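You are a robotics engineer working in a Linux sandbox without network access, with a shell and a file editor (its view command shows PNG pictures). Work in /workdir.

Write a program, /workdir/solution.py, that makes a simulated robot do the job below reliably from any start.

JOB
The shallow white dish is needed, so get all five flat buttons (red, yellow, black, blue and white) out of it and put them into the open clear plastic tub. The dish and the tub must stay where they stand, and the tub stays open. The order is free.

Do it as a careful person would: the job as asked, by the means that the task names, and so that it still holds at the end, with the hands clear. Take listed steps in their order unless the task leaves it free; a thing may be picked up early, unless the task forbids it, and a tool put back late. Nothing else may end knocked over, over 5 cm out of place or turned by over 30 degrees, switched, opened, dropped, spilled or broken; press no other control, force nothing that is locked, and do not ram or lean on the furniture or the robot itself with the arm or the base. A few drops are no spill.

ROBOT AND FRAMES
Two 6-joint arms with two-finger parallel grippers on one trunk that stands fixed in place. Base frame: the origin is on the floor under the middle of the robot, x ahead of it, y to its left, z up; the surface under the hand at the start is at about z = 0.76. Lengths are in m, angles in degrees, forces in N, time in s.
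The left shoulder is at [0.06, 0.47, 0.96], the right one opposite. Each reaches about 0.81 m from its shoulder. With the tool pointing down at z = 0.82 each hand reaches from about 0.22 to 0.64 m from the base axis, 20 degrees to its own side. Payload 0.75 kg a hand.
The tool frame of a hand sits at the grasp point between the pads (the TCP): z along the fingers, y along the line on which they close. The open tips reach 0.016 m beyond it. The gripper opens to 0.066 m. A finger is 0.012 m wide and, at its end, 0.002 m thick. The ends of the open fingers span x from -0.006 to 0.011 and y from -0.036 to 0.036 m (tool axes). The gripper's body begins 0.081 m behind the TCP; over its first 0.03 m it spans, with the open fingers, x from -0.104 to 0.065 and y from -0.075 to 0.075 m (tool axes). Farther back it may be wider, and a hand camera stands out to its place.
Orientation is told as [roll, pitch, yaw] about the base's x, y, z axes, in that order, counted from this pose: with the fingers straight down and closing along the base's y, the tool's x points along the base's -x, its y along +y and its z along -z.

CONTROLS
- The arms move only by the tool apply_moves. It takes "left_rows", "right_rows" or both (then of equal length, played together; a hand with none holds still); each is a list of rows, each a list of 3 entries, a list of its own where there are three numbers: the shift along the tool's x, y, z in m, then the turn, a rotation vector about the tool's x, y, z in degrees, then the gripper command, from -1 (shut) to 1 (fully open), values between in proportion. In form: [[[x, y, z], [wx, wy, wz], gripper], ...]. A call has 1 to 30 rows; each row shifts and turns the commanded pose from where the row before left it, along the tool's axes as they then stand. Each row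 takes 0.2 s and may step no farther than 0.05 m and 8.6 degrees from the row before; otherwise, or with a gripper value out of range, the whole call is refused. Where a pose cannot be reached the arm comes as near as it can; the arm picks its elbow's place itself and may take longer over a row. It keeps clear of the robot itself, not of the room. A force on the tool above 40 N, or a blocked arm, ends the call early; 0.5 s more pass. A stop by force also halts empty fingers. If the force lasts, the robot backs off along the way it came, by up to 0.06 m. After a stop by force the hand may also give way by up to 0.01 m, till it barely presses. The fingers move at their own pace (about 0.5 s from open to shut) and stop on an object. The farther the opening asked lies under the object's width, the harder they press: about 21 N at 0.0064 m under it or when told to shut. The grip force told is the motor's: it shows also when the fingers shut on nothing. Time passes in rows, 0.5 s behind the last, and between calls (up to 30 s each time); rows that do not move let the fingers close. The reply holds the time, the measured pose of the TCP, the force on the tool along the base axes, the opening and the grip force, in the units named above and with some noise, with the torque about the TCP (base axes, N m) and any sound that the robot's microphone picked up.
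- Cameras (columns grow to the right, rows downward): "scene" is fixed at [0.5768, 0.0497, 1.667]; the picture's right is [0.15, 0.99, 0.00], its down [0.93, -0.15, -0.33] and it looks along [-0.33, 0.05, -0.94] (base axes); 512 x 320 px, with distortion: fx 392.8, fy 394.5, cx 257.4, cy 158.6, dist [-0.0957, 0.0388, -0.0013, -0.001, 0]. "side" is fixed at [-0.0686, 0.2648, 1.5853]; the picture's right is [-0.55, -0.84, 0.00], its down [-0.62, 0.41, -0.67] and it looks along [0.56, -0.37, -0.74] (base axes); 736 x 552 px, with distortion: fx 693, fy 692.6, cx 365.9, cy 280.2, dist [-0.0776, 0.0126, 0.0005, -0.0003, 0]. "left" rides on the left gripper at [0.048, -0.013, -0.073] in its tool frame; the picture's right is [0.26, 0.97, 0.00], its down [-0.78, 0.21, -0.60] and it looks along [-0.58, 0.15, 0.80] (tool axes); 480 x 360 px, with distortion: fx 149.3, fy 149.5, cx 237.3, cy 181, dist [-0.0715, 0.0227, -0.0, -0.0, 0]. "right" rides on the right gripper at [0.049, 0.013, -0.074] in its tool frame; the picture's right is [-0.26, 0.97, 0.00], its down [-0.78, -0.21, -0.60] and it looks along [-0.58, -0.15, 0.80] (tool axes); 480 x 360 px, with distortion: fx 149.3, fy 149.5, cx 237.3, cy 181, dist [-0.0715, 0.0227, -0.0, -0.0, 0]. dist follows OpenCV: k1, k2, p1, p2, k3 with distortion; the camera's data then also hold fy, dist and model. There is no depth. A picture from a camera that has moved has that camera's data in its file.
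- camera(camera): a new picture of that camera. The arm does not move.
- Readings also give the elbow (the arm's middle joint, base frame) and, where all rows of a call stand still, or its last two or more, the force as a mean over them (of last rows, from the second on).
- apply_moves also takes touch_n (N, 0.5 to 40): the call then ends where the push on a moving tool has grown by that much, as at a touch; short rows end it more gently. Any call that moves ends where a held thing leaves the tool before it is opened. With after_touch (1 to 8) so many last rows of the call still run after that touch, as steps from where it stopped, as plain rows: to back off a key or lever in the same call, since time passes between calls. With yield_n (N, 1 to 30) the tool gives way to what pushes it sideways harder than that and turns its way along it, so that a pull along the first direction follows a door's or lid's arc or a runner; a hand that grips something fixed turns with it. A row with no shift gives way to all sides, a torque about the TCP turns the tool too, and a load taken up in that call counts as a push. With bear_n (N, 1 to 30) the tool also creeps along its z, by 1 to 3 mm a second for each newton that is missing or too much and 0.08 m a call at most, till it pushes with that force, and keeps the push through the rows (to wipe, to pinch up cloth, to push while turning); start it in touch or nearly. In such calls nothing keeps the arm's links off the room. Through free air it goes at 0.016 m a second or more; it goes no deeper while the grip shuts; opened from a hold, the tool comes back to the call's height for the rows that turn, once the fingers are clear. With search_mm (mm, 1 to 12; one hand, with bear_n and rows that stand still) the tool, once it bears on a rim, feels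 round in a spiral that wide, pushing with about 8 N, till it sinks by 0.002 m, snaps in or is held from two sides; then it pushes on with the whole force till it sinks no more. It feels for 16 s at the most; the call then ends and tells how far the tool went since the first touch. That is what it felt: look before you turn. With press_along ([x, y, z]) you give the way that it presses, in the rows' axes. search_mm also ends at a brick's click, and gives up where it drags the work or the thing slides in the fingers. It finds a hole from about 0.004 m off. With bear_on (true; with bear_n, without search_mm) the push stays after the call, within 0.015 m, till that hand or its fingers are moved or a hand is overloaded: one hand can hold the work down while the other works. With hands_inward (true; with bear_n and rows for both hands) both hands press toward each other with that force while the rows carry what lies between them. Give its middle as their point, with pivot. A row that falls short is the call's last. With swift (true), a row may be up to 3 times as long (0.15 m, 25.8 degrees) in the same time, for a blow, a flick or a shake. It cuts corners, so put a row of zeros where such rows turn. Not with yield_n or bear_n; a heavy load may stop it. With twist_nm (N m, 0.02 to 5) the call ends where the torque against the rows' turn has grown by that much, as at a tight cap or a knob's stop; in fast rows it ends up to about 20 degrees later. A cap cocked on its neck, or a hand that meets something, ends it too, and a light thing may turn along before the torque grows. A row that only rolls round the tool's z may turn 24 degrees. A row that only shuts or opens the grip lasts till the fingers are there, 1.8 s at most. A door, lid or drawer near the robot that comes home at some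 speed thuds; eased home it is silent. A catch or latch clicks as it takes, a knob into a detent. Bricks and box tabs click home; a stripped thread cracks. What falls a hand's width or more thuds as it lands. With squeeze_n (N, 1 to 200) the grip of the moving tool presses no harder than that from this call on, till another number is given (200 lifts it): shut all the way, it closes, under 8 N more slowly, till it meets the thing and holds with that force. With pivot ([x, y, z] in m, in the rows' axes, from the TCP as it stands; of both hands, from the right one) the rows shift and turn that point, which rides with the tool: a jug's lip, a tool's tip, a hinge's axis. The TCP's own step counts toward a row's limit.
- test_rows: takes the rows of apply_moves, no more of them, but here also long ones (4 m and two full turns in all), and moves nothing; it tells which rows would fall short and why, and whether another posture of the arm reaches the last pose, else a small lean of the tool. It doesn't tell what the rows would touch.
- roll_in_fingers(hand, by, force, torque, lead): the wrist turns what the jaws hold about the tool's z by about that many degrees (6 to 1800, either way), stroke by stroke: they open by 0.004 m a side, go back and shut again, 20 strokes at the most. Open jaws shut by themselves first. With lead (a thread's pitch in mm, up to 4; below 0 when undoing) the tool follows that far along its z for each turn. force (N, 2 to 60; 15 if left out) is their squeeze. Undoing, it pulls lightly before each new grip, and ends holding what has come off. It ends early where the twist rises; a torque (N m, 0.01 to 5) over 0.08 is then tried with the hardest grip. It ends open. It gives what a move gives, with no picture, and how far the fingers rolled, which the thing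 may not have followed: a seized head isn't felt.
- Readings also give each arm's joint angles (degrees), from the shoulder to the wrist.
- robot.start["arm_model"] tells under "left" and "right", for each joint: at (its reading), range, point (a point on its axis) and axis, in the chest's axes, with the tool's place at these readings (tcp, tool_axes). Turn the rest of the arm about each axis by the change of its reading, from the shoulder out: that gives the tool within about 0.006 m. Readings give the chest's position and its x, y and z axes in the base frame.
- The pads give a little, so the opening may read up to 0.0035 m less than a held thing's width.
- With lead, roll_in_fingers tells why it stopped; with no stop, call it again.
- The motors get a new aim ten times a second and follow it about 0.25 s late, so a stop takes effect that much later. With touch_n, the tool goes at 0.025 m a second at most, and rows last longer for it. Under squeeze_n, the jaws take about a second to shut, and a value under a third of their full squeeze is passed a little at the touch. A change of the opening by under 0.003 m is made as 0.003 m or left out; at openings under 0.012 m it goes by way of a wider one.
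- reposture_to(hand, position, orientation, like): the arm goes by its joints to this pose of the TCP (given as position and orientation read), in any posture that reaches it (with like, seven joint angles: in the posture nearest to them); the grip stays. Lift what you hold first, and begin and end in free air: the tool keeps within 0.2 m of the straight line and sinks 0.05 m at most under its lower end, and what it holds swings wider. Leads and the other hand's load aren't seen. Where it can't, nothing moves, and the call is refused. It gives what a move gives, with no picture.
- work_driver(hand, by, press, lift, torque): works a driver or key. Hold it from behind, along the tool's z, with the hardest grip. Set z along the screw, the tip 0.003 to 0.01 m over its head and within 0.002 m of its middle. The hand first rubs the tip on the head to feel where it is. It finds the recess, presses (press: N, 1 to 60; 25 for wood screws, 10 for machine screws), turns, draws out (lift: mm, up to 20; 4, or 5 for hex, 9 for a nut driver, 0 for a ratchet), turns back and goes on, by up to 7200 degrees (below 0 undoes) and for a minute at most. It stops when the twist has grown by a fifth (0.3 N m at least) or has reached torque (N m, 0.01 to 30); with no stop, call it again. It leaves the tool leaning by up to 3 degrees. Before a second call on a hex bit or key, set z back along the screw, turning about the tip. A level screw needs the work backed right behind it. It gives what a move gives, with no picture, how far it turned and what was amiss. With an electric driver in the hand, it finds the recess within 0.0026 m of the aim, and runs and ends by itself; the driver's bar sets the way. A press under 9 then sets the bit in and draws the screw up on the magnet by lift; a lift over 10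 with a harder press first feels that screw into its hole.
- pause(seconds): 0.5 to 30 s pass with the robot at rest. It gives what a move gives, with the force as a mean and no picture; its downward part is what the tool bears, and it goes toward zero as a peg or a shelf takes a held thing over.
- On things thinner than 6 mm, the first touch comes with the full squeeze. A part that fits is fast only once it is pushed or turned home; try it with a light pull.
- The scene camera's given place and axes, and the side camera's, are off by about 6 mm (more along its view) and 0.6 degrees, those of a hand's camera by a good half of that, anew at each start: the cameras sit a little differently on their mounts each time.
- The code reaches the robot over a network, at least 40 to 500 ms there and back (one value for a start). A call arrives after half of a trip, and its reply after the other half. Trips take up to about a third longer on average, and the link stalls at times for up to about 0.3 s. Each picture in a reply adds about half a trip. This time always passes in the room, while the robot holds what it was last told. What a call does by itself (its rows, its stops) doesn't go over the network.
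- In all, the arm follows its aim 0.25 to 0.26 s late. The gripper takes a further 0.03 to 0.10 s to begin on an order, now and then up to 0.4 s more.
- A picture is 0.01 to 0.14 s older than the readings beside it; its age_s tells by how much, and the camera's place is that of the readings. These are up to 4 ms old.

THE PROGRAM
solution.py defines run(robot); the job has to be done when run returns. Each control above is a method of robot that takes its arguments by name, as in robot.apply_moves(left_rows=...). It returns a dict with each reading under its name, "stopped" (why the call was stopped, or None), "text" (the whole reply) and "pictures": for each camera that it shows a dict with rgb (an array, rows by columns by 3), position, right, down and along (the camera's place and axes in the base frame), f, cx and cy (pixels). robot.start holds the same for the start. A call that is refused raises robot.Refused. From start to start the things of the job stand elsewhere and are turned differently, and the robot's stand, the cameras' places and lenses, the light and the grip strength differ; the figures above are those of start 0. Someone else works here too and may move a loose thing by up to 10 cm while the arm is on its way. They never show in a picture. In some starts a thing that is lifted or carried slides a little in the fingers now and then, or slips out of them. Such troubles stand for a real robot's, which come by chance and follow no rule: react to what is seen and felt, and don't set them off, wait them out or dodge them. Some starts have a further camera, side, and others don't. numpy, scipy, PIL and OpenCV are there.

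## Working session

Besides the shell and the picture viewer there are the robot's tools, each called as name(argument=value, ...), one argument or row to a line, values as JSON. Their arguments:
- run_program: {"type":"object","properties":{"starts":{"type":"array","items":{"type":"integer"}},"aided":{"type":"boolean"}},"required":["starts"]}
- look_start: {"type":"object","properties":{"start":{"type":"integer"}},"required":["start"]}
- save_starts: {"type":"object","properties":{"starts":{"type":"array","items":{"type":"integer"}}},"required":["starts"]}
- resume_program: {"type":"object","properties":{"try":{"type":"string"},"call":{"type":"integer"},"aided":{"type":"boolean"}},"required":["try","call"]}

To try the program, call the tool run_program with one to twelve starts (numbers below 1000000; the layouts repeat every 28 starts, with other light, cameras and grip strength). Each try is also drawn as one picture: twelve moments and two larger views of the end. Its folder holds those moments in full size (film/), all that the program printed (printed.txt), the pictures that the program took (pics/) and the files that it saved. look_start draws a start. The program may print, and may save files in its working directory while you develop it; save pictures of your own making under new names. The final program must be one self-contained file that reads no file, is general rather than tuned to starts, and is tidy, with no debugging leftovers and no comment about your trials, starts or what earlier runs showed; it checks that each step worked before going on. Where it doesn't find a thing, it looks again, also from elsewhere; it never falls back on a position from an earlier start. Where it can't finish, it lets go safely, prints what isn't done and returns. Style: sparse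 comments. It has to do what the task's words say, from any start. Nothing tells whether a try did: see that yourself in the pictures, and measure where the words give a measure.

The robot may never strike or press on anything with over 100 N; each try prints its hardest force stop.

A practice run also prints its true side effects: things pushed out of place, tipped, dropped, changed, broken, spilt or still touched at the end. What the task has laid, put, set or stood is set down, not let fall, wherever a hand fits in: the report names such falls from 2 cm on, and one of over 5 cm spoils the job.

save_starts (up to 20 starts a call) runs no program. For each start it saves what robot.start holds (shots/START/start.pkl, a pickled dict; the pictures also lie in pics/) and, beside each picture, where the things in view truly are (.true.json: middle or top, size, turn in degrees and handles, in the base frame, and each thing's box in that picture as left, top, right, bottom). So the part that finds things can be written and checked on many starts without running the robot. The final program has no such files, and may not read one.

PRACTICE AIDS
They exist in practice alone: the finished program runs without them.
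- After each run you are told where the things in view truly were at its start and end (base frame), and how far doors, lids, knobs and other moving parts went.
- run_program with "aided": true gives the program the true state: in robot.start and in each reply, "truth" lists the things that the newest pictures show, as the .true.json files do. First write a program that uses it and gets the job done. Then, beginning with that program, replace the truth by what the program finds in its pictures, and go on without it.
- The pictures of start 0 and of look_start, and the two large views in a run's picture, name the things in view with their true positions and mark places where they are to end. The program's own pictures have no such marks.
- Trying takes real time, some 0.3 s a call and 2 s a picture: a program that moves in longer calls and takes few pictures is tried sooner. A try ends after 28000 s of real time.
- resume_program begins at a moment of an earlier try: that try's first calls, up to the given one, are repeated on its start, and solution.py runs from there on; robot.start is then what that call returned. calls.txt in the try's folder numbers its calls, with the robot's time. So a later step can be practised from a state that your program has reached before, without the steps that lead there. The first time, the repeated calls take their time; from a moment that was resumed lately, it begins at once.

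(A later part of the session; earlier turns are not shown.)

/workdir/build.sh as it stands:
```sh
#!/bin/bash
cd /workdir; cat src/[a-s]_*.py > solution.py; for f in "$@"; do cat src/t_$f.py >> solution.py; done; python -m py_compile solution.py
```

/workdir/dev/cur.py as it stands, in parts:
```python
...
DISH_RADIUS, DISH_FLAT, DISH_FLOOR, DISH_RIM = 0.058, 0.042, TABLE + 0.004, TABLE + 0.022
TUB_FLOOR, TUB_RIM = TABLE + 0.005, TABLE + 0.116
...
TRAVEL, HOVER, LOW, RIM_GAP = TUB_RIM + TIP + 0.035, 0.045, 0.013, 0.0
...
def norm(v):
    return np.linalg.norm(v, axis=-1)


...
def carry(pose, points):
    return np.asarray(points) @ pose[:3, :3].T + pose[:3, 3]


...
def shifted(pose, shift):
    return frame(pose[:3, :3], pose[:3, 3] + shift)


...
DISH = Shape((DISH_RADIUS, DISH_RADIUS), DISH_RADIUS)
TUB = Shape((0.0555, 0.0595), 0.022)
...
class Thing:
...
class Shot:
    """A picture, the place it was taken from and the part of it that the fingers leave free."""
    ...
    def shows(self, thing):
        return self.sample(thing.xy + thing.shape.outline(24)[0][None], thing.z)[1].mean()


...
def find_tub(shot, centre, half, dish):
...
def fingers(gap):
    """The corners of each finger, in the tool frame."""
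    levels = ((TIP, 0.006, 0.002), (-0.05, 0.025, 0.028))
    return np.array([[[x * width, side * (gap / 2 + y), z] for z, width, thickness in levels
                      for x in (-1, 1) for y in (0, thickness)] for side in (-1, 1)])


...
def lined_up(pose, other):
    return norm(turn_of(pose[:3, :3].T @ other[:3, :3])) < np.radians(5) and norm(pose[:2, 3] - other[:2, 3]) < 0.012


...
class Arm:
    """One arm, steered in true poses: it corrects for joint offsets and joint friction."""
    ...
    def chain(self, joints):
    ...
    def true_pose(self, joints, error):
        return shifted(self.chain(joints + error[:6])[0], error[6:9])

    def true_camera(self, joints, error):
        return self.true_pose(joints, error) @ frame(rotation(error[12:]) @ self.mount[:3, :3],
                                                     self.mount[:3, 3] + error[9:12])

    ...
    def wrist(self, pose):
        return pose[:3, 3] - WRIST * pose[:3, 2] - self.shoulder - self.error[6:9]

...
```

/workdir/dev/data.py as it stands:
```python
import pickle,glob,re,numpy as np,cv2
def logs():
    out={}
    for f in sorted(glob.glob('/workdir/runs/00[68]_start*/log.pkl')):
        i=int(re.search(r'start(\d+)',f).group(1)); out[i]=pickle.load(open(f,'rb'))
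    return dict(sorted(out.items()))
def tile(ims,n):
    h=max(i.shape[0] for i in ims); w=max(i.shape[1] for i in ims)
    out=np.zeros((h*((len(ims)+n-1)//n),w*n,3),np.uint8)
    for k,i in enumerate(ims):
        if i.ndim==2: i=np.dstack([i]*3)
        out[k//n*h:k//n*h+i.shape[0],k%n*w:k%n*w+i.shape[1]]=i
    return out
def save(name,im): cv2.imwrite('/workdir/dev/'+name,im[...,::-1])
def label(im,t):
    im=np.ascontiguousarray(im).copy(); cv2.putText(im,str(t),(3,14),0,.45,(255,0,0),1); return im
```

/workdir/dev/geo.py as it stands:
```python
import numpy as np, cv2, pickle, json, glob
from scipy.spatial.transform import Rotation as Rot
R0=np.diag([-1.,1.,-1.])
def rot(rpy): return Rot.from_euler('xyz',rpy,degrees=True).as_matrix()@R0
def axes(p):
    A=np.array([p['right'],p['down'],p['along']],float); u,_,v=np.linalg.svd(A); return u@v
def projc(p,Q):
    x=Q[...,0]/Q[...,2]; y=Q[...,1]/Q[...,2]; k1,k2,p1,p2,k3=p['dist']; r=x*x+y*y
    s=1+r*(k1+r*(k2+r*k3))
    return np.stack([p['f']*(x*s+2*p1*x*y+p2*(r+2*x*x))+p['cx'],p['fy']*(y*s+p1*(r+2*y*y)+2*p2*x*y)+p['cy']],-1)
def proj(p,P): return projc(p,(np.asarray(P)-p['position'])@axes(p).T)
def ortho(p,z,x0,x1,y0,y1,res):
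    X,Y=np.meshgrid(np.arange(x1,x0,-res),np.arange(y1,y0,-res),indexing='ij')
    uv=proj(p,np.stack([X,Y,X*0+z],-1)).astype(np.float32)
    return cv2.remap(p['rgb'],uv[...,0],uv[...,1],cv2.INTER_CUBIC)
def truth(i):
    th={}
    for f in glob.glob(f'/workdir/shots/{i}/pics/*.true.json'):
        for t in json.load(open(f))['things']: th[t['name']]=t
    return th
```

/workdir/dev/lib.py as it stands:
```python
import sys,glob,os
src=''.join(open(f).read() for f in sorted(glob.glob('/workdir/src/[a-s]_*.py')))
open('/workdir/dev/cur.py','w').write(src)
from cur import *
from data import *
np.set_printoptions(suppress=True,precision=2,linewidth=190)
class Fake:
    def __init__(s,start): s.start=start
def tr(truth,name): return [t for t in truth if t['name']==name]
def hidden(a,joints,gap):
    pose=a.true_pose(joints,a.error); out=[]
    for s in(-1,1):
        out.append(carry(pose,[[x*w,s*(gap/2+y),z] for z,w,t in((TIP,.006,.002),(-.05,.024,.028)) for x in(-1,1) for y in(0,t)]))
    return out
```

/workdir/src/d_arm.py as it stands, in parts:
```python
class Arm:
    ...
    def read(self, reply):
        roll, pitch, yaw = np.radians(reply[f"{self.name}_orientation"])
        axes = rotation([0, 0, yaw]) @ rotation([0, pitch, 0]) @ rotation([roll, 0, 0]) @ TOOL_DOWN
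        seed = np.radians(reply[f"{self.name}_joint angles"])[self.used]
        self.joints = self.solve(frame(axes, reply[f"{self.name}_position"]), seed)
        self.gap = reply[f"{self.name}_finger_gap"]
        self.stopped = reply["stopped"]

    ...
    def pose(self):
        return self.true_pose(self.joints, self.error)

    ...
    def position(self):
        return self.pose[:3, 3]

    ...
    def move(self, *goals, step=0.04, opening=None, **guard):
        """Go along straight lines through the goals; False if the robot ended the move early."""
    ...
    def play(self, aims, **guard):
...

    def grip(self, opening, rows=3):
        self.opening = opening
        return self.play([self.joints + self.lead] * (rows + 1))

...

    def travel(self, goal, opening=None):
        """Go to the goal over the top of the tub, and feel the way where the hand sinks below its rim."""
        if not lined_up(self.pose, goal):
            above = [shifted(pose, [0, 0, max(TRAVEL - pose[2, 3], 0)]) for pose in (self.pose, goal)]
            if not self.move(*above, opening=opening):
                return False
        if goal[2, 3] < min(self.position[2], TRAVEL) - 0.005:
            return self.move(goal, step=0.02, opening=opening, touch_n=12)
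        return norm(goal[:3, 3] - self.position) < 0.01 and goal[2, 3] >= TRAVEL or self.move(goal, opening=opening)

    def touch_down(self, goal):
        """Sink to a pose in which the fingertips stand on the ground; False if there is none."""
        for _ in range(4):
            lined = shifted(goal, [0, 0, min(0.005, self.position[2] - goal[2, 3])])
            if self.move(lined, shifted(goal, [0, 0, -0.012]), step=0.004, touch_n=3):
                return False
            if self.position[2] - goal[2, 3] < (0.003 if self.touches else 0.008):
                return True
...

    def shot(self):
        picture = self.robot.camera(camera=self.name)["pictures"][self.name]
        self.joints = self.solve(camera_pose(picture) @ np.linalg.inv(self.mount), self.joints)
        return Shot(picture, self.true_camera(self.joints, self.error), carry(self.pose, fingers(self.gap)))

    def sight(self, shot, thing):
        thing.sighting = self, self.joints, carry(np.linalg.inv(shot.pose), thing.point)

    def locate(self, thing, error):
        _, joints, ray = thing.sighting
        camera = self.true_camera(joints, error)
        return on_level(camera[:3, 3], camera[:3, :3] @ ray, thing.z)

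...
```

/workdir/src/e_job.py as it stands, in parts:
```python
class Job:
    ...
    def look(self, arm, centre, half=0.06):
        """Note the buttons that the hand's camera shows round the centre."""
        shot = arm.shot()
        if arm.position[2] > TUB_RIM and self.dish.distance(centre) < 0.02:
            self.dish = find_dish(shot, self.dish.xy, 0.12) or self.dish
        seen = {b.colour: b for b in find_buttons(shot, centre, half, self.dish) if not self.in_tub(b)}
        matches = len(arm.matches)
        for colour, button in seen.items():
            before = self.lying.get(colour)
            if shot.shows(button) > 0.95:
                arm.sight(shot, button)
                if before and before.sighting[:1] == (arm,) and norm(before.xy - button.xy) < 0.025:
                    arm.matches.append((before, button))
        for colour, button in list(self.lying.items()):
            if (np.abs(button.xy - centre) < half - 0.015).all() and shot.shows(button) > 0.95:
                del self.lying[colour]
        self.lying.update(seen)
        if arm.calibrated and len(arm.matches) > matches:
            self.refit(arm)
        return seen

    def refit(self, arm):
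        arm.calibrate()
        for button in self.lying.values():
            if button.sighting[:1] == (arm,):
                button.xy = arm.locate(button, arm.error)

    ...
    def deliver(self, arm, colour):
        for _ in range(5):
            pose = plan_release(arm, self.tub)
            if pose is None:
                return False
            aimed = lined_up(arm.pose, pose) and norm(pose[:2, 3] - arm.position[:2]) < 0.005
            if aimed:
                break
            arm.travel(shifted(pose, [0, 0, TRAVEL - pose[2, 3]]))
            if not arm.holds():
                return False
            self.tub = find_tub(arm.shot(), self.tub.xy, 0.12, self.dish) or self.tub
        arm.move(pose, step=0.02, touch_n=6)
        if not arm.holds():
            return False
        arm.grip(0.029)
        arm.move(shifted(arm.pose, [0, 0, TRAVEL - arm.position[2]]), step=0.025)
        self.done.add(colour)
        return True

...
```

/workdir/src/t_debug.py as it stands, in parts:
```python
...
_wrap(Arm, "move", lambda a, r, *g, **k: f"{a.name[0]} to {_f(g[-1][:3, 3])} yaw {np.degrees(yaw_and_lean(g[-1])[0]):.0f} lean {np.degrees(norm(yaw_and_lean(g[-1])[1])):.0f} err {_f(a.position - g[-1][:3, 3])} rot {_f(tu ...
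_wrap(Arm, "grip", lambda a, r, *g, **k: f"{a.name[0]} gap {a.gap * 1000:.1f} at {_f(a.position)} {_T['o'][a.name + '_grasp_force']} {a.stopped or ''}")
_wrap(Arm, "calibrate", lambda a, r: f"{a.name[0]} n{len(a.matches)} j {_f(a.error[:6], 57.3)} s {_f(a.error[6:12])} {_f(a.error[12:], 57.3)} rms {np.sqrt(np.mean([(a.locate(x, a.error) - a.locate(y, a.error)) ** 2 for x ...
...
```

```bash
cd /workdir; python - <<'E'
s=open('src/d_arm.py').read()
a=s.index("    def travel("); b=s.index("    def shot(")
s=s[:a]+'''    def travel(self, goal, opening=None):
        """Go to the goal, over the top of the tub unless it lies straight above or below."""
        if not lined_up(self.pose, goal):
            above = [shifted(pose, [0, 0, max(TRAVEL - pose[2, 3], 0)]) for pose in (self.pose, goal)]
            if not self.move(*above, opening=opening):
                return False
            if goal[2, 3] >= TRAVEL:
                return True
        return self.move(goal, step=0.02, opening=opening)

    def touch_down(self, goal):
        """Sink to a pose in which the fingertips stand on the ground; False if there is none."""
        self.move(shifted(goal, [0, 0, 0.004 if self.touches else 0.007]), step=0.004)
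        self.grip(self.opening, rows=6, bear_n=2)
        return abs(self.position[2] - goal[2, 3]) < 0.008

'''+s[b:]
s=s.replace('''    def grip(self, opening, rows=3):
        self.opening = opening
        return self.play([self.joints + self.lead] * (rows + 1))''','''    def grip(self, opening, rows=3, **guard):
        self.opening = opening
        return self.play([self.joints + self.lead] * (rows + 1), **guard)''')
s=s.replace("thing.sighting = self, self.joints, carry(np.linalg.inv(shot.pose), thing.point)","thing.sighting = self, self.joints, carry(np.linalg.inv(shot.pose), thing.point), thing.z")
s=s.replace('''    def locate(self, thing, error):
        _, joints, ray = thing.sighting''','''    def locate(self, sighting, error):
        _, joints, ray, z = sighting''').replace("camera[:3, :3] @ ray, thing.z)","camera[:3, :3] @ ray, z)")
open('src/d_arm.py','w').write(s)
s=open('src/e_job.py').read()
s=s.replace("arm.matches.append((before, button))","arm.matches.append((before.sighting, button.sighting))").replace("arm.locate(button, arm.error)","arm.locate(button.sighting, arm.error)")
s=s.replace("arm.move(pose, step=0.02, touch_n=6)","arm.move(pose, step=0.015)")
open('src/e_job.py','w').write(s)
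s=open('src/t_debug.py').read()
s=s.replace("{_T['o'][a.name + '_grasp_force']} {a.stopped or ''}","{_T['o'][a.name + '_grasp_force']} F {_T['o'][a.name + '_force']} {k} {a.stopped or ''}")
open('src/t_debug.py','w').write(s)
E
./build.sh debug
```

```text
(no output)
```

run_program(
  starts=[1,3],
  aided=true,
)

```text
start 1: the program ran to its end; ended at 450 s after 243 calls; force stops 0; side effects: none; picture: runs/010_start1/film.png
truly, at the start (base frame, m): button middle [0.43, 0.127, 0.766], turned -90.0 degrees; plastic tub middle [0.379, -0.107, 0.818], turned 132.0 degrees; button middle [0.408, 0.143, 0.766], turned -90.0 degrees; button middle [0.452, 0.143, 0.766], turned -90.0 degrees; button middle [0.416, 0.169, 0.766], turned -90.0 degrees; button middle [0.444, 0.169, 0.766], turned -90.0 degrees; button dish middle [0.43, 0.15, 0.772], turned -90.0 degrees; threaded needle middle [0.541, -0.003, 0.76], turned -9.0 degrees; sewing thread middle [0.585, -0.168, 0.76]
truly, at the end (base frame, m): button middle [0.381, -0.122, 0.768], turned -147.0 degrees; plastic tub middle [0.379, -0.107, 0.818], turned 132.0 degrees; button middle [0.369, -0.095, 0.768], turned 131.0 degrees; button middle [0.347, -0.096, 0.766], turned 28.0 degrees; button middle [0.375, -0.107, 0.774], turned -162.0 degrees; button middle [0.381, -0.105, 0.766], turned 171.0 degrees; button dish middle [0.437, 0.146, 0.772], turned -92.0 degrees; threaded needle middle [0.541, -0.003, 0.76], turned -9.0 degrees; pair of shorts middle [0.667, 0.054, 0.766], its own corners [[0.589, 0.187, 0.761], [0.575, 0.191, 0.761], [0.605, -0.171, 0.762], [0.555, -0.047, 0.762]], 56% lying open; wrist strap middle [0.576, -0.33, 0.762]; sewing thread middle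 [0.585, -0.168, 0.76]; charging cable plug middle [0.625, -0.348, 0.763], turned -54.0 degrees; power bank middle [0.661, -0.415, 0.772], turned -101.0 degrees

start 3: the program ran to its end; ended at 234 s after 127 calls; force stops 0; side effects: none; picture: runs/010_start3/film.png
truly, at the start (base frame, m): button middle [0.38, -0.023, 0.766], turned -90.0 degrees; plastic tub middle [0.318, -0.183, 0.818], turned -14.0 degrees; button middle [0.358, -0.007, 0.766], turned -90.0 degrees; button middle [0.402, -0.007, 0.766], turned -90.0 degrees; button middle [0.366, 0.019, 0.766], turned -90.0 degrees; button middle [0.394, 0.019, 0.766], turned -90.0 degrees; button dish middle [0.38, 0.0, 0.772], turned -90.0 degrees; threaded needle middle [0.49, -0.153, 0.76], turned -9.0 degrees; sewing thread middle [0.535, -0.318, 0.76]; pair of shorts middle [0.617, -0.096, 0.766], its own corners [[0.539, 0.037, 0.761], [0.525, 0.041, 0.761], [0.555, -0.321, 0.762], [0.505, -0.198, 0.762]], 56% lying open
truly, at the end (base frame, m): button middle [0.318, -0.185, 0.769], turned 23.0 degrees; plastic tub middle [0.318, -0.183, 0.818], turned -14.0 degrees; button middle [0.317, -0.183, 0.773], turned -144.0 degrees; button middle [0.317, -0.181, 0.766], turned -77.0 degrees; button middle [0.317, -0.177, 0.776], turned 116.0 degrees; button middle [0.317, -0.178, 0.78], turned -166.0 degrees; wrist strap middle [0.526, -0.48, 0.762]; sewing thread middle [0.535, -0.318, 0.76]; charging cable plug middle [0.575, -0.498, 0.763], turned -54.0 degrees; threaded needle middle [0.49, -0.153, 0.76], turned -9.0 degrees; power bank middle [0.611, -0.565, 0.772], turned -101.0 degrees; handwritten list middle [0.644, 0.427, 0.76], its own corners [[0.517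, 0.441, 0.76], [0.588, 0.312, 0.76], [0.772, 0.412, 0.76], [0.701, 0.542, 0.76]], 100% lying open
```

```bash
cd /workdir; grep -E "grip|====|calibrate l n.*0$" runs/010_start1/log.txt | cut -c1-150 | head -64; grep " calibrate [lr]" runs/010_start1/log.txt | awk 'NR%8==1' | cut -c1-150; cat runs/010_start1/printed.txt
```

```text
[21 c11] calibrate ==== left (array([0.43004447, 0.14846986]),) -> True tub [382.2, -106.2] 0.79 0.979
[34 c18] grip l gap 36.0 at [433.5, 159.5, 779.5] 0.1 F [-3.4, 3.6, 6.2] {'rows': 6, 'bear_n': 2} 
[36 c19] grip l gap 20.2 at [433.3, 159.6, 778.3] 32.7 F [-0.6, 0.9, 5.3] {} 
[37 c20] pick ==== left ('white',) -> True tub [382.2, -106.2] 0.79 0.979
[47 c24] grip l gap 20.2 at [294.1, 38.4, 774.8] 33.0 F [-1.8, 1.6, 11.2] {'rows': 6, 'bear_n': 2} 
[48 c25] grip l gap 30.2 at [294.1, 38.7, 773.5] 0.0 F [-7.2, 12.3, 7.7] {} 
[50 c27] set_down ==== left ('white', array([0.294, 0.038])) -> True tub [382.2, -106.2] 0.79 0.979
[72 c37] calibrate ==== right (array([0.29356747, 0.03490911]),) -> True tub [382.2, -106.2] 0.80 0.979
[87 c47] grip r gap 35.6 at [304.6, 40.0, 777.4] 0.1 F [-10.9, -20.4, 8.3] {'rows': 6, 'bear_n': 2} 
[89 c48] grip r gap 20.2 at [306.8, 40.1, 777.5] 33.3 F [-10.5, -22.9, 7.5] {} 
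[90 c49] pick ==== right ('white',) -> True tub [382.2, -106.2] 0.80 0.979
[98 c53] grip r gap 29.2 at [380.8, -107.7, 813.2] 0.0 F [-1.0, 0.4, -0.2] {} 
[100 c54] deliver ==== right ('white',) -> True tub [379.9, -109.4] 0.86 0.991
[126 c69] grip l gap 36.4 at [444.7, 133.8, 778.3] 0.0 F [-11.6, 10.2, 5.5] {'rows': 6, 'bear_n': 2} 
[128 c70] grip l gap 20.2 at [446.4, 133.0, 778.1] 33.6 F [-15.4, 13.2, 4.7] {} 
[130 c71] pick ==== left ('black',) -> True tub [382.2, -106.2] 0.82 0.979
[142 c75] grip l gap 20.2 at [294.4, 36.8, 775.6] 33.0 F [-2.5, 4.3, 9.4] {'rows': 6, 'bear_n': 2} 
[144 c76] grip l gap 30.2 at [294.9, 37.0, 774.5] 0.1 F [-5.9, 11.7, 7.4] {} 
[145 c78] set_down ==== left ('black', array([0.294, 0.038])) -> True tub [382.2, -106.2] 0.82 0.979
[166 c89] grip r gap 36.4 at [303.7, 46.4, 776.3] 0.2 F [-0.8, -4.4, 10.2] {'rows': 6, 'bear_n': 2} 
[168 c90] grip r gap 20.5 at [302.7, 46.8, 776.5] 32.4 F [-4.0, -9.3, 8.9] {} 
[169 c91] pick ==== right ('black',) -> True tub [382.2, -106.2] 0.82 0.979
[179 c97] grip r gap 29.5 at [372.9, -110.6, 810.4] 0.0 F [4.0, 4.0, -0.3] {} 
[181 c98] deliver ==== right ('black',) -> True tub [377.8, -109.6] 0.86 0.996
[197 c107] calibrate l n43 j [0.0, 0.1, -0.0, 4.2, 0.2, 2.0] s [-0.0, 0.0, 0.4, -2.5, 1.1, 1.7] [-0.3, -0.5, -0.1] rms 0.40
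[205 c111] grip l gap 31.3 at [420.2, 114.7, 778.7] 0.2 F [1.8, -0.9, 10.4] {'rows': 6, 'bear_n': 2} 
[206 c112] grip l gap 20.2 at [419.8, 114.2, 778.6] 33.0 F [-11.3, 9.9, 8.3] {} 
[208 c113] pick ==== left ('yellow',) -> True tub [382.2, -106.2] 0.80 0.978
[218 c117] grip l gap 20.2 at [293.5, 38.1, 775.2] 32.6 F [-3.1, 5.3, 10.7] {'rows': 6, 'bear_n': 2} 
[219 c118] grip l gap 30.2 at [296.0, 37.9, 775.2] 0.1 F [-4.2, 7.4, 8.8] {} 
[221 c120] set_down ==== left ('yellow', array([0.294, 0.038])) -> True tub [382.2, -106.2] 0.80 0.978
[242 c131] grip r gap 36.4 at [302.3, 40.4, 776.1] 0.0 F [-7.0, -15.5, 6.7] {'rows': 6, 'bear_n': 2} 
[243 c132] grip r gap 20.2 at [302.3, 41.1, 776.2] 33.0 F [8.0, 18.4, 8.9] {} 
[245 c133] pick ==== right ('yellow',) -> True tub [382.2, -106.1] 0.81 0.979
[255 c139] grip r gap 29.2 at [377.5, -108.3, 812.6] 0.0 F [3.3, 2.6, 0.8] {} 
[256 c140] deliver ==== right ('yellow',) -> True tub [377.6, -110.0] 0.84 0.991
[279 c151] grip l gap 30.2 at [404.8, 132.9, 779.0] 0.0 F [0.6, 0.5, 10.7] {'rows': 6, 'bear_n': 2} 
[280 c152] grip l gap 20.5 at [404.7, 132.6, 779.0] 32.8 F [0.0, 0.2, 10.6] {} 
[282 c153] pick ==== left ('red',) -> True tub [382.2, -106.2] 0.80 0.979
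[295 c157] grip l gap 20.5 at [294.0, 38.3, 775.6] 32.2 F [-9.2, 14.5, 8.3] {'rows': 6, 'bear_n': 2} 
[297 c158] grip l gap 30.6 at [295.7, 37.9, 775.8] 0.0 F [-4.6, 8.0, 9.0] {} 
[298 c160] set_down ==== left ('red', array([0.294, 0.038])) -> True tub [382.2, -106.2] 0.80 0.979
[319 c171] grip r gap 36.0 at [301.6, 42.6, 776.1] 0.0 F [-2.6, -7.3, 7.9] {'rows': 6, 'bear_n': 2} 
[321 c172] grip r gap 20.2 at [301.4, 43.6, 776.1] 32.6 F [9.8, 19.9, 9.9] {} 
[323 c173] pick ==== right ('red',) -> True tub [382.2, -106.2] 0.81 0.979
[330 c178] deliver ==== right ('red',) -> False tub [377.5, -109.7] 0.88 0.987
[351 c189] grip l gap 27.4 at [410.3, 159.1, 779.6] 0.5 F [-7.0, 6.4, 10.3] {'rows': 6, 'bear_n': 2} 
[353 c190] grip l gap 20.5 at [410.7, 158.7, 779.7] 33.0 F [-8.5, 5.6, 8.9] {} 
[355 c191] pick ==== left ('blue',) -> True tub [382.2, -106.1] 0.81 0.979
[365 c195] grip l gap 20.5 at [295.7, 37.5, 775.9] 32.4 F [-3.8, 5.1, 10.9] {'rows': 6, 'bear_n': 2} 
[366 c196] grip l gap 30.6 at [298.1, 37.3, 776.0] 0.1 F [-2.6, 4.9, 9.0] {} 
[368 c198] set_down ==== left ('blue', array([0.294, 0.038])) -> True tub [382.2, -106.1] 0.81 0.979
[390 c210] grip r gap 36.0 at [306.3, 47.1, 776.4] 0.0 F [-1.1, 0.6, 10.3] {'rows': 6, 'bear_n': 2} 
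[391 c211] grip r gap 20.2 at [306.5, 47.4, 776.4] 33.2 F [-2.2, -6.2, 10.1] {} 
[393 c212] pick ==== right ('blue',) -> True tub [382.2, -106.1] 0.82 0.979
[403 c218] grip r gap 29.2 at [376.7, -107.6, 813.6] 0.0 F [3.4, 4.0, -0.1] {} 
[405 c219] deliver ==== right ('blue',) -> True tub [377.3, -109.4] 0.85 0.985
[21 c11] calibrate l n15 j [-0.0, 0.1, 0.0, 4.0, 0.2, 1.9] s [-0.0, 0.0, -0.3, -3.4, 1.7, 0.1] [-0.1, -0.2, -0.1] rms 0.43
[90 c49] calibrate r n6 j [-0.0, 0.0, 0.0, -1.0, 0.6, 0.9] s [-0.0, 0.0, 0.1, 1.2, -1.6, -0.8] [0.1, 0.1, 0.0] rms 0.29
[169 c91] calibrate r n8 j [-0.0, 0.0, 0.1, -0.8, 1.0, 1.5] s [-0.0, -0.0, 0.1, 1.2, -1.3, -0.7] [0.0, 0.1, 0.1] rms 0.34
[271 c147] calibrate l n48 j [0.0, 0.1, -0.0, 4.2, 0.2, 2.1] s [-0.0, -0.0, 0.8, -2.5, 1.3, 2.3] [-0.2, -0.5, -0.1] rms 0.38
[355 c191] calibrate l n51 j [0.0, 0.1, -0.1, 4.1, 0.2, 2.0] s [-0.0, -0.0, 0.9, -2.5, 1.4, 2.4] [-0.2, -0.5, -0.1] rms 0.38
```

View /workdir/runs/010_start1/film.png

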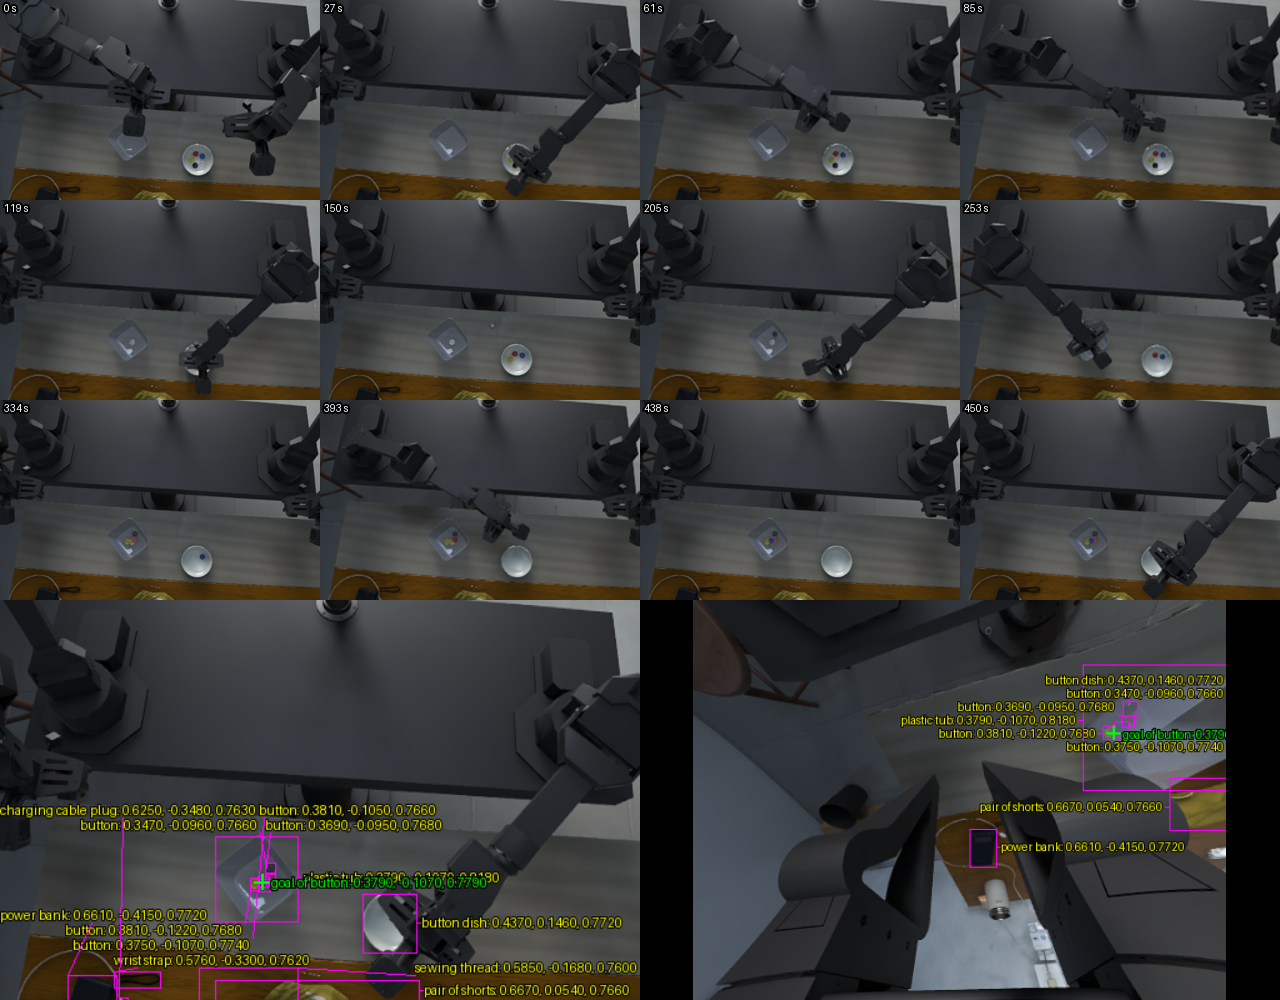

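```bash
cd /workdir; for r in 009_start1 009_start3 010_start1 010_start3 008_start0 008_start1 008_start21 008_start9; do echo $r $(ls runs/$r/pics/*.png | wc -l) pics; stat -c '%y %n' runs/$r/calls.txt runs/$r/film.png $(ls runs/$r/pics/*.png | sed -n '1p;5p;$p') | cut -c12-19,36-; done; sed -n '/c173/,/c179/p' runs/010_start1/log.txt | cut -c1-330; sed -n '/c38\]/,/c49\]/p' runs/010_start1/log.txt | grep -v shot| cut -c1-150
```

```text
009_start1 20 pics
00:00:00 runs/009_start1/calls.txt
00:00:00 runs/009_start1/film.png
00:00:00 runs/009_start1/pics/000_left.png
00:00:00 runs/009_start1/pics/003_scene.png
00:00:00 runs/009_start1/pics/053_left.png
009_start3 29 pics
00:00:00 runs/009_start3/calls.txt
00:00:00 runs/009_start3/film.png
00:00:00 runs/009_start3/pics/000_left.png
00:00:00 runs/009_start3/pics/004_scene.png
00:00:00 runs/009_start3/pics/090_right.png
010_start1 81 pics
00:00:00 runs/010_start1/calls.txt
00:00:00 runs/010_start1/film.png
00:00:00 runs/010_start1/pics/000_left.png
00:00:00 runs/010_start1/pics/003_scene.png
00:00:00 runs/010_start1/pics/277_left.png
010_start3 46 pics
00:00:00 runs/010_start3/calls.txt
00:00:00 runs/010_start3/film.png
00:00:00 runs/010_start3/pics/000_left.png
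00:00:00 runs/010_start3/pics/004_scene.png
00:00:00 runs/010_start3/pics/154_scene.png
008_start0 19 pics
00:00:00 runs/008_start0/calls.txt
00:00:00 runs/008_start0/film.png
00:00:00 runs/008_start0/pics/000_left.png
00:00:00 runs/008_start0/pics/003_scene.png
00:00:00 runs/008_start0/pics/043_right.png
008_start1 19 pics
00:00:00 runs/008_start1/calls.txt
00:00:00 runs/008_start1/film.png
00:00:00 runs/008_start1/pics/000_left.png
00:00:00 runs/008_start1/pics/003_scene.png
00:00:00 runs/008_start1/pics/044_right.png
008_start21 15 pics
00:00:00 runs/008_start21/calls.txt
00:00:00 runs/008_start21/film.png
00:00:00 runs/008_start21/pics/000_left.png
00:00:00 runs/008_start21/pics/003_scene.png
00:00:00 runs/008_start21/pics/032_right.png
008_start9 15 pics
00:00:00 runs/008_start9/calls.txt
00:00:00 runs/008_start9/film.png
00:00:00 runs/008_start9/pics/000_left.png
00:00:00 runs/008_start9/pics/004_scene.png
00:00:00 runs/008_start9/pics/033_right.png
[323 c173] move r to [301.4, 43.6, 821.1] yaw 53 lean 0 err [-1.3, -2.5, -9.1] rot [-0.6, 0.3, 0.0] gap 20.2 F [-2.2, -3.3, -7.4]  
[323 c173] calibrate r n12 j [-0.0, 0.0, 0.0, -0.8, 1.0, 1.6] s [-0.0, 0.0, 0.0, 1.0, -1.2, -0.1] [0.0, 0.1, 0.1] rms 0.32
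[323 c173] pick ==== right ('red',) -> True tub [382.2, -106.2] 0.81 0.979
[325 c174] move r to [382.2, -106.2, 927.0] yaw 43 lean 0 err [1.5, 2.3, 1.5] rot [0.5, -0.1, -0.1] gap 20.2 F [14.5, 17.5, 1.0]  
[325 c175] shot 43
[327 c176] move r to [377.2, -109.8, 927.0] yaw 41 lean 0 err [0.1, -0.1, 2.3] rot [0.1, 0.2, 0.1] gap 20.2 F [15.5, 15.6, 1.5]  
[327 c177] shot 44
[330 c178] move r to [377.5, -109.7, 810.0] yaw 41 lean 0 err [-1.7, -1.2, 1.5] rot [0.1, -0.1, 0.3] gap 0.0 F [3.3, 5.2, 0.5]  stopped in row 9 (right hand): the held thing left the tool; the commanded pose is now the measured one
[330 c178] deliver ==== right ('red',) -> False tub [377.5, -109.7] 0.88 0.987
[334 c179] move r to [280.0, -400.0, 1000.0] yaw 0 lean 0 err [-1.8, -0.6, 5.1] rot [1.2, -1.8, 0.2] gap 0.0 F [11.2, 4.9, 2.8]  
[74 c38] move r to [296.8, 47.0, 927.0] yaw 68 lean 0 err [-1.9, 1.0, 0.8] rot [0.0, 0.5, -0.1] gap 36.0 F [-13.9, -30.4, -6.8]  
[76 c39] move r to [296.8, 47.0, 821.0] yaw 68 lean 0 err [-0.4, 0.1, 0.1] rot [0.3, -0.1, 0.2] gap 36.0 F [4.0, 7.3, 5.4]  
[76 c40] calibrate r n4 j [-0.0, -0.0, 0.0, -1.0, 0.6, 1.0] s [0.0, 0.0, 0.2, 1.2, -1.3, -0.1] [0.1, 0.0, 0.0] rms 0.13
[76 c40] look white[305.4, 41.2]0.95
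[79 c41] move r to [305.4, 41.2, 927.0] yaw 82 lean 0 err [-2.1, -0.5, -7.1] rot [-0.4, 0.3, 0.3] gap 36.0 F [-1.6, -2.2, -6.1]  
[81 c42] move r to [305.4, 41.2, 821.0] yaw 82 lean 0 err [-0.8, -1.4, -2.1] rot [-0.4, 0.1, -0.1] gap 36.0 F [2.6, 3.5, 4.8]  
[81 c43] calibrate r n5 j [0.0, -0.1, -0.0, -1.1, 0.5, 0.9] s [-0.0, 0.0, 0.6, 1.5, -1.6, -0.5] [0.1, 0.1, 0.0] rms 0.26
[81 c43] look white[306.6, 41.1]0.92
[83 c44] move r to [306.6, 41.1, 789.0] yaw 82 lean 0 err [-2.3, -0.3, -0.5] rot [0.1, 0.1, 0.2] gap 36.0 F [2.8, 7.9, 5.0]  
[83 c45] calibrate r n6 j [0.0, -0.1, -0.0, -1.0, 0.6, 1.0] s [-0.0, 0.0, 0.4, 1.4, -1.5, -0.4] [0.1, 0.1, 0.0] rms 0.28
[83 c45] look white[305.6, 41.1]0.87
[85 c46] move r to [305.6, 41.1, 783.0] yaw 82 lean 0 err [-1.4, -1.9, -3.7] rot [-0.4, 0.5, 0.1] gap 36.0 F [-9.0, -19.1, 4.1]  
[87 c47] grip r gap 35.6 at [304.6, 40.0, 777.4] 0.1 F [-10.9, -20.4, 8.3] {'rows': 6, 'bear_n': 2} 
[89 c48] grip r gap 20.2 at [306.8, 40.1, 777.5] 33.3 F [-10.5, -22.9, 7.5] {} 
[90 c49] move r to [306.8, 40.1, 822.5] yaw 82 lean 0 err [-1.1, -1.2, -10.9] rot [-0.4, 0.4, 0.0] gap 20.2 F [-2.1, -5.1, -8.7]  
```

```bash
cd /workdir/dev; python -c "
from lib import *
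ims=[]
for r in ('010_start1','010_start3'):
  d=pickle.load(open(f'../runs/{r}/shots.pkl','rb'))
  for k,s in enumerate(d['shots']):
    if s['gap']<.025: ims.append(label(cv2.resize(s['pic']['rgb'][70:190,180:300],None,fx=2.5,fy=2.5,interpolation=cv2.INTER_CUBIC),f\"{r[-1]} {s['n']}\"))
save('v.png',tile(ims,5))
"; grep -E "grip|====|left the" ../runs/010_start3/log.txt | cut -c1-120 | grep -v "True tub"
```

```text
[38 c22] grip r gap 35.9 at [394.9, -1.0, 779.6] 0.0 F [1.2, 1.8, 6.8] {'rows': 6, 'bear_n': 2} 
[39 c23] grip r gap 20.5 at [395.1, -0.9, 778.3] 25.2 F [3.3, 4.5, 8.1] {} 
[54 c30] grip r gap 29.4 at [312.9, -173.0, 809.9] 0.1 F [-0.9, -0.1, -0.9] {} 
[90 c51] grip r gap 28.3 at [372.5, -15.7, 778.3] 0.1 F [4.6, 6.1, 5.4] {'rows': 6, 'bear_n': 2} 
[92 c52] grip r gap 20.5 at [372.6, -16.0, 777.8] 25.6 F [-3.5, -4.6, 5.9] {} 
[107 c59] grip r gap 29.4 at [314.6, -180.1, 810.2] 0.1 F [-1.7, -2.5, -0.5] {} 
[132 c73] grip r gap 36.3 at [354.3, -0.9, 778.3] 0.1 F [-5.2, -6.1, 5.1] {'rows': 6, 'bear_n': 2} 
[133 c74] grip r gap 20.5 at [355.1, -1.3, 778.0] 24.5 F [-14.5, -24.2, 5.1] {} 
[147 c81] grip r gap 29.4 at [313.0, -181.3, 811.3] 0.0 F [-1.9, -2.7, -0.8] {} 
[176 c96] grip r gap 32.0 at [354.3, 30.9, 778.7] 1.4 F [2.4, 3.5, 9.2] {'rows': 6, 'bear_n': 2} 
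[178 c97] grip r gap 20.5 at [354.3, 31.1, 778.7] 24.3 F [-1.9, -4.2, 9.5] {} 
[193 c104] grip r gap 29.4 at [314.3, -178.9, 810.2] 0.1 F [-0.9, -2.0, -0.5] {} 
[214 c116] grip r gap 36.3 at [386.2, 33.0, 779.7] 0.0 F [-15.2, -22.9, 7.4] {'rows': 6, 'bear_n': 2} 
[216 c117] grip r gap 20.5 at [387.3, 33.1, 780.0] 24.9 F [-7.7, -11.4, 6.2] {} 
[229 c124] grip r gap 29.4 at [314.2, -177.4, 810.3] 0.0 F [-0.3, 1.2, -1.0] {} 
```

View /workdir/dev/v.png

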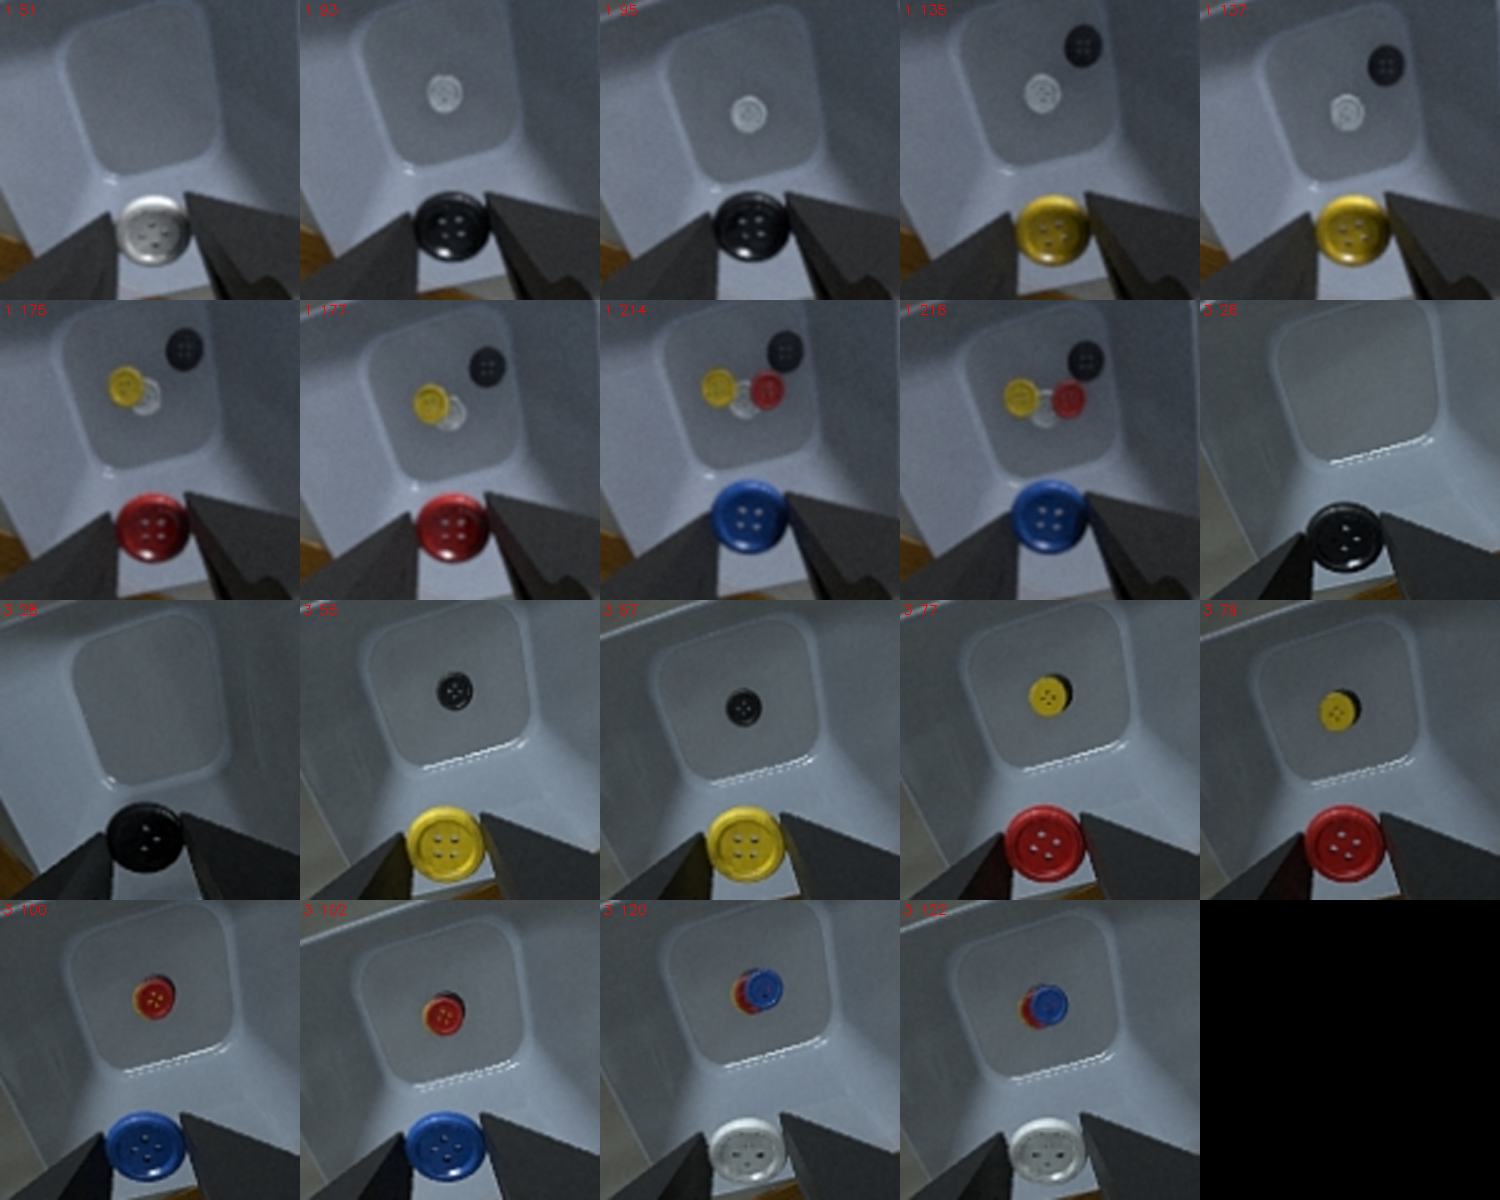

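```bash
cd /workdir/dev; cat > t9.py <<'E'
from lib import *
import geo
L=logs()
a=Arm(Fake(L[0]['start']),'left')
for e in (25,30,35,40,45):
    j=np.radians([0,40,e,0,90,0]); print(e,round(norm(a.wrist(a.chain(j)[0])),4),end='; ')
print()
for i,d in L.items():
    A={n:Arm(Fake(d['start']),n) for n in('left','right')}; T=geo.truth(i); t=T['plastic tub']; out=[]
    for k,e in enumerate(d['log']):
        if e['tag'] not in('dish','far'): continue
        a=A[e['hand']]; pose=a.true_pose(e['joints'],a.error)
        if pose[2,3]<.9: continue
        s=Shot(e['pic'],a.true_camera(e['joints'],a.error),carry(pose,fingers(e['gap'])))
        dish=Thing(DISH,np.array(T['button dish']['centre'][:2]),DISH_RIM); tt=Thing(TUB,np.array(t['centre'][:2]),TUB_RIM,np.radians(t['yaw']))
        f=find_tub(s,tt.xy,.11,dish)
        out.append(f"{norm(s.pose[:2,3]-tt.xy):.2f}/{s.shows(tt):.1f}:"+('-' if f is None else f"{f.score:.2f}@{norm(f.xy-tt.xy)*1000:.0f}"))
    print(i,' '.join(out))
E
python t9.py; cat ../runs/010_start*/log.txt | grep -o "F \[[^]]*\]" | python -c "
import sys,numpy as np
F=np.array([np.linalg.norm(eval(l[2:])) for l in sys.stdin]); print(np.sort(F)[-8:].round(1))"
```

```text
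25 0.6015; 30 0.5978; 35 0.5929; 40 0.5869; 45 0.5798; 
0 0.23/0.3:- 0.18/0.2:- 0.15/0.0:- 0.29/0.5:- 0.09/0.8:0.78@8 0.16/0.4:-
1 0.29/0.5:- 0.24/0.0:- 0.21/0.0:- 0.35/0.8:- 0.11/0.6:0.59@18 0.20/0.3:-
2 0.35/0.5:- 0.30/0.0:- 0.26/0.0:- 0.43/0.7:- 0.19/0.0:- 0.28/0.6:-
3 0.22/0.5:- 0.17/0.2:- 0.14/0.0:- 0.30/0.4:- 0.15/0.0:- 0.20/0.5:- 0.24/0.0:- 0.07/0.5:0.56@5
5 0.20/0.1:- 0.16/0.3:- 0.12/0.0:- 0.29/0.1:- 0.14/0.1:- 0.19/0.8:0.72@5 0.22/0.3:- 0.09/0.8:0.65@12
6 0.27/0.1:- 0.23/0.2:- 0.19/0.0:- 0.36/0.3:- 0.14/0.5:- 0.22/0.2:-
7 0.24/0.4:- 0.18/0.0:- 0.17/0.0:- 0.27/0.5:- 0.01/0.7:0.54@6 0.09/0.8:0.69@8
8 0.26/0.1:- 0.22/0.3:- 0.18/0.0:- 0.36/0.3:- 0.19/0.0:- 0.25/0.6:- 0.27/0.5:- 0.16/0.6:-
9 0.19/0.2:- 0.15/0.4:- 0.11/0.1:- 0.28/0.0:- 0.16/0.8:- 0.24/0.0:-
10 0.24/0.2:- 0.20/0.2:- 0.16/0.0:- 0.33/0.3:- 0.17/0.4:- 0.26/0.1:-
13 0.30/0.6:- 0.25/0.0:- 0.23/0.0:- 0.34/0.5:- 0.07/0.5:- 0.15/0.6:-
18 0.27/0.4:- 0.23/0.0:- 0.19/0.0:- 0.36/0.4:- 0.20/0.0:- 0.25/0.5:- 0.29/0.0:- 0.14/0.4:-
19 0.34/0.6:- 0.29/0.0:- 0.25/0.0:- 0.38/0.8:- 0.17/0.7:0.56@32 0.25/0.0:-
21 0.19/0.5:- 0.14/0.2:- 0.12/0.0:- 0.26/0.3:- 0.10/0.6:- 0.19/0.4:-
[34.1 34.1 34.2 34.2 34.8 35.1 35.5 36.8]
```

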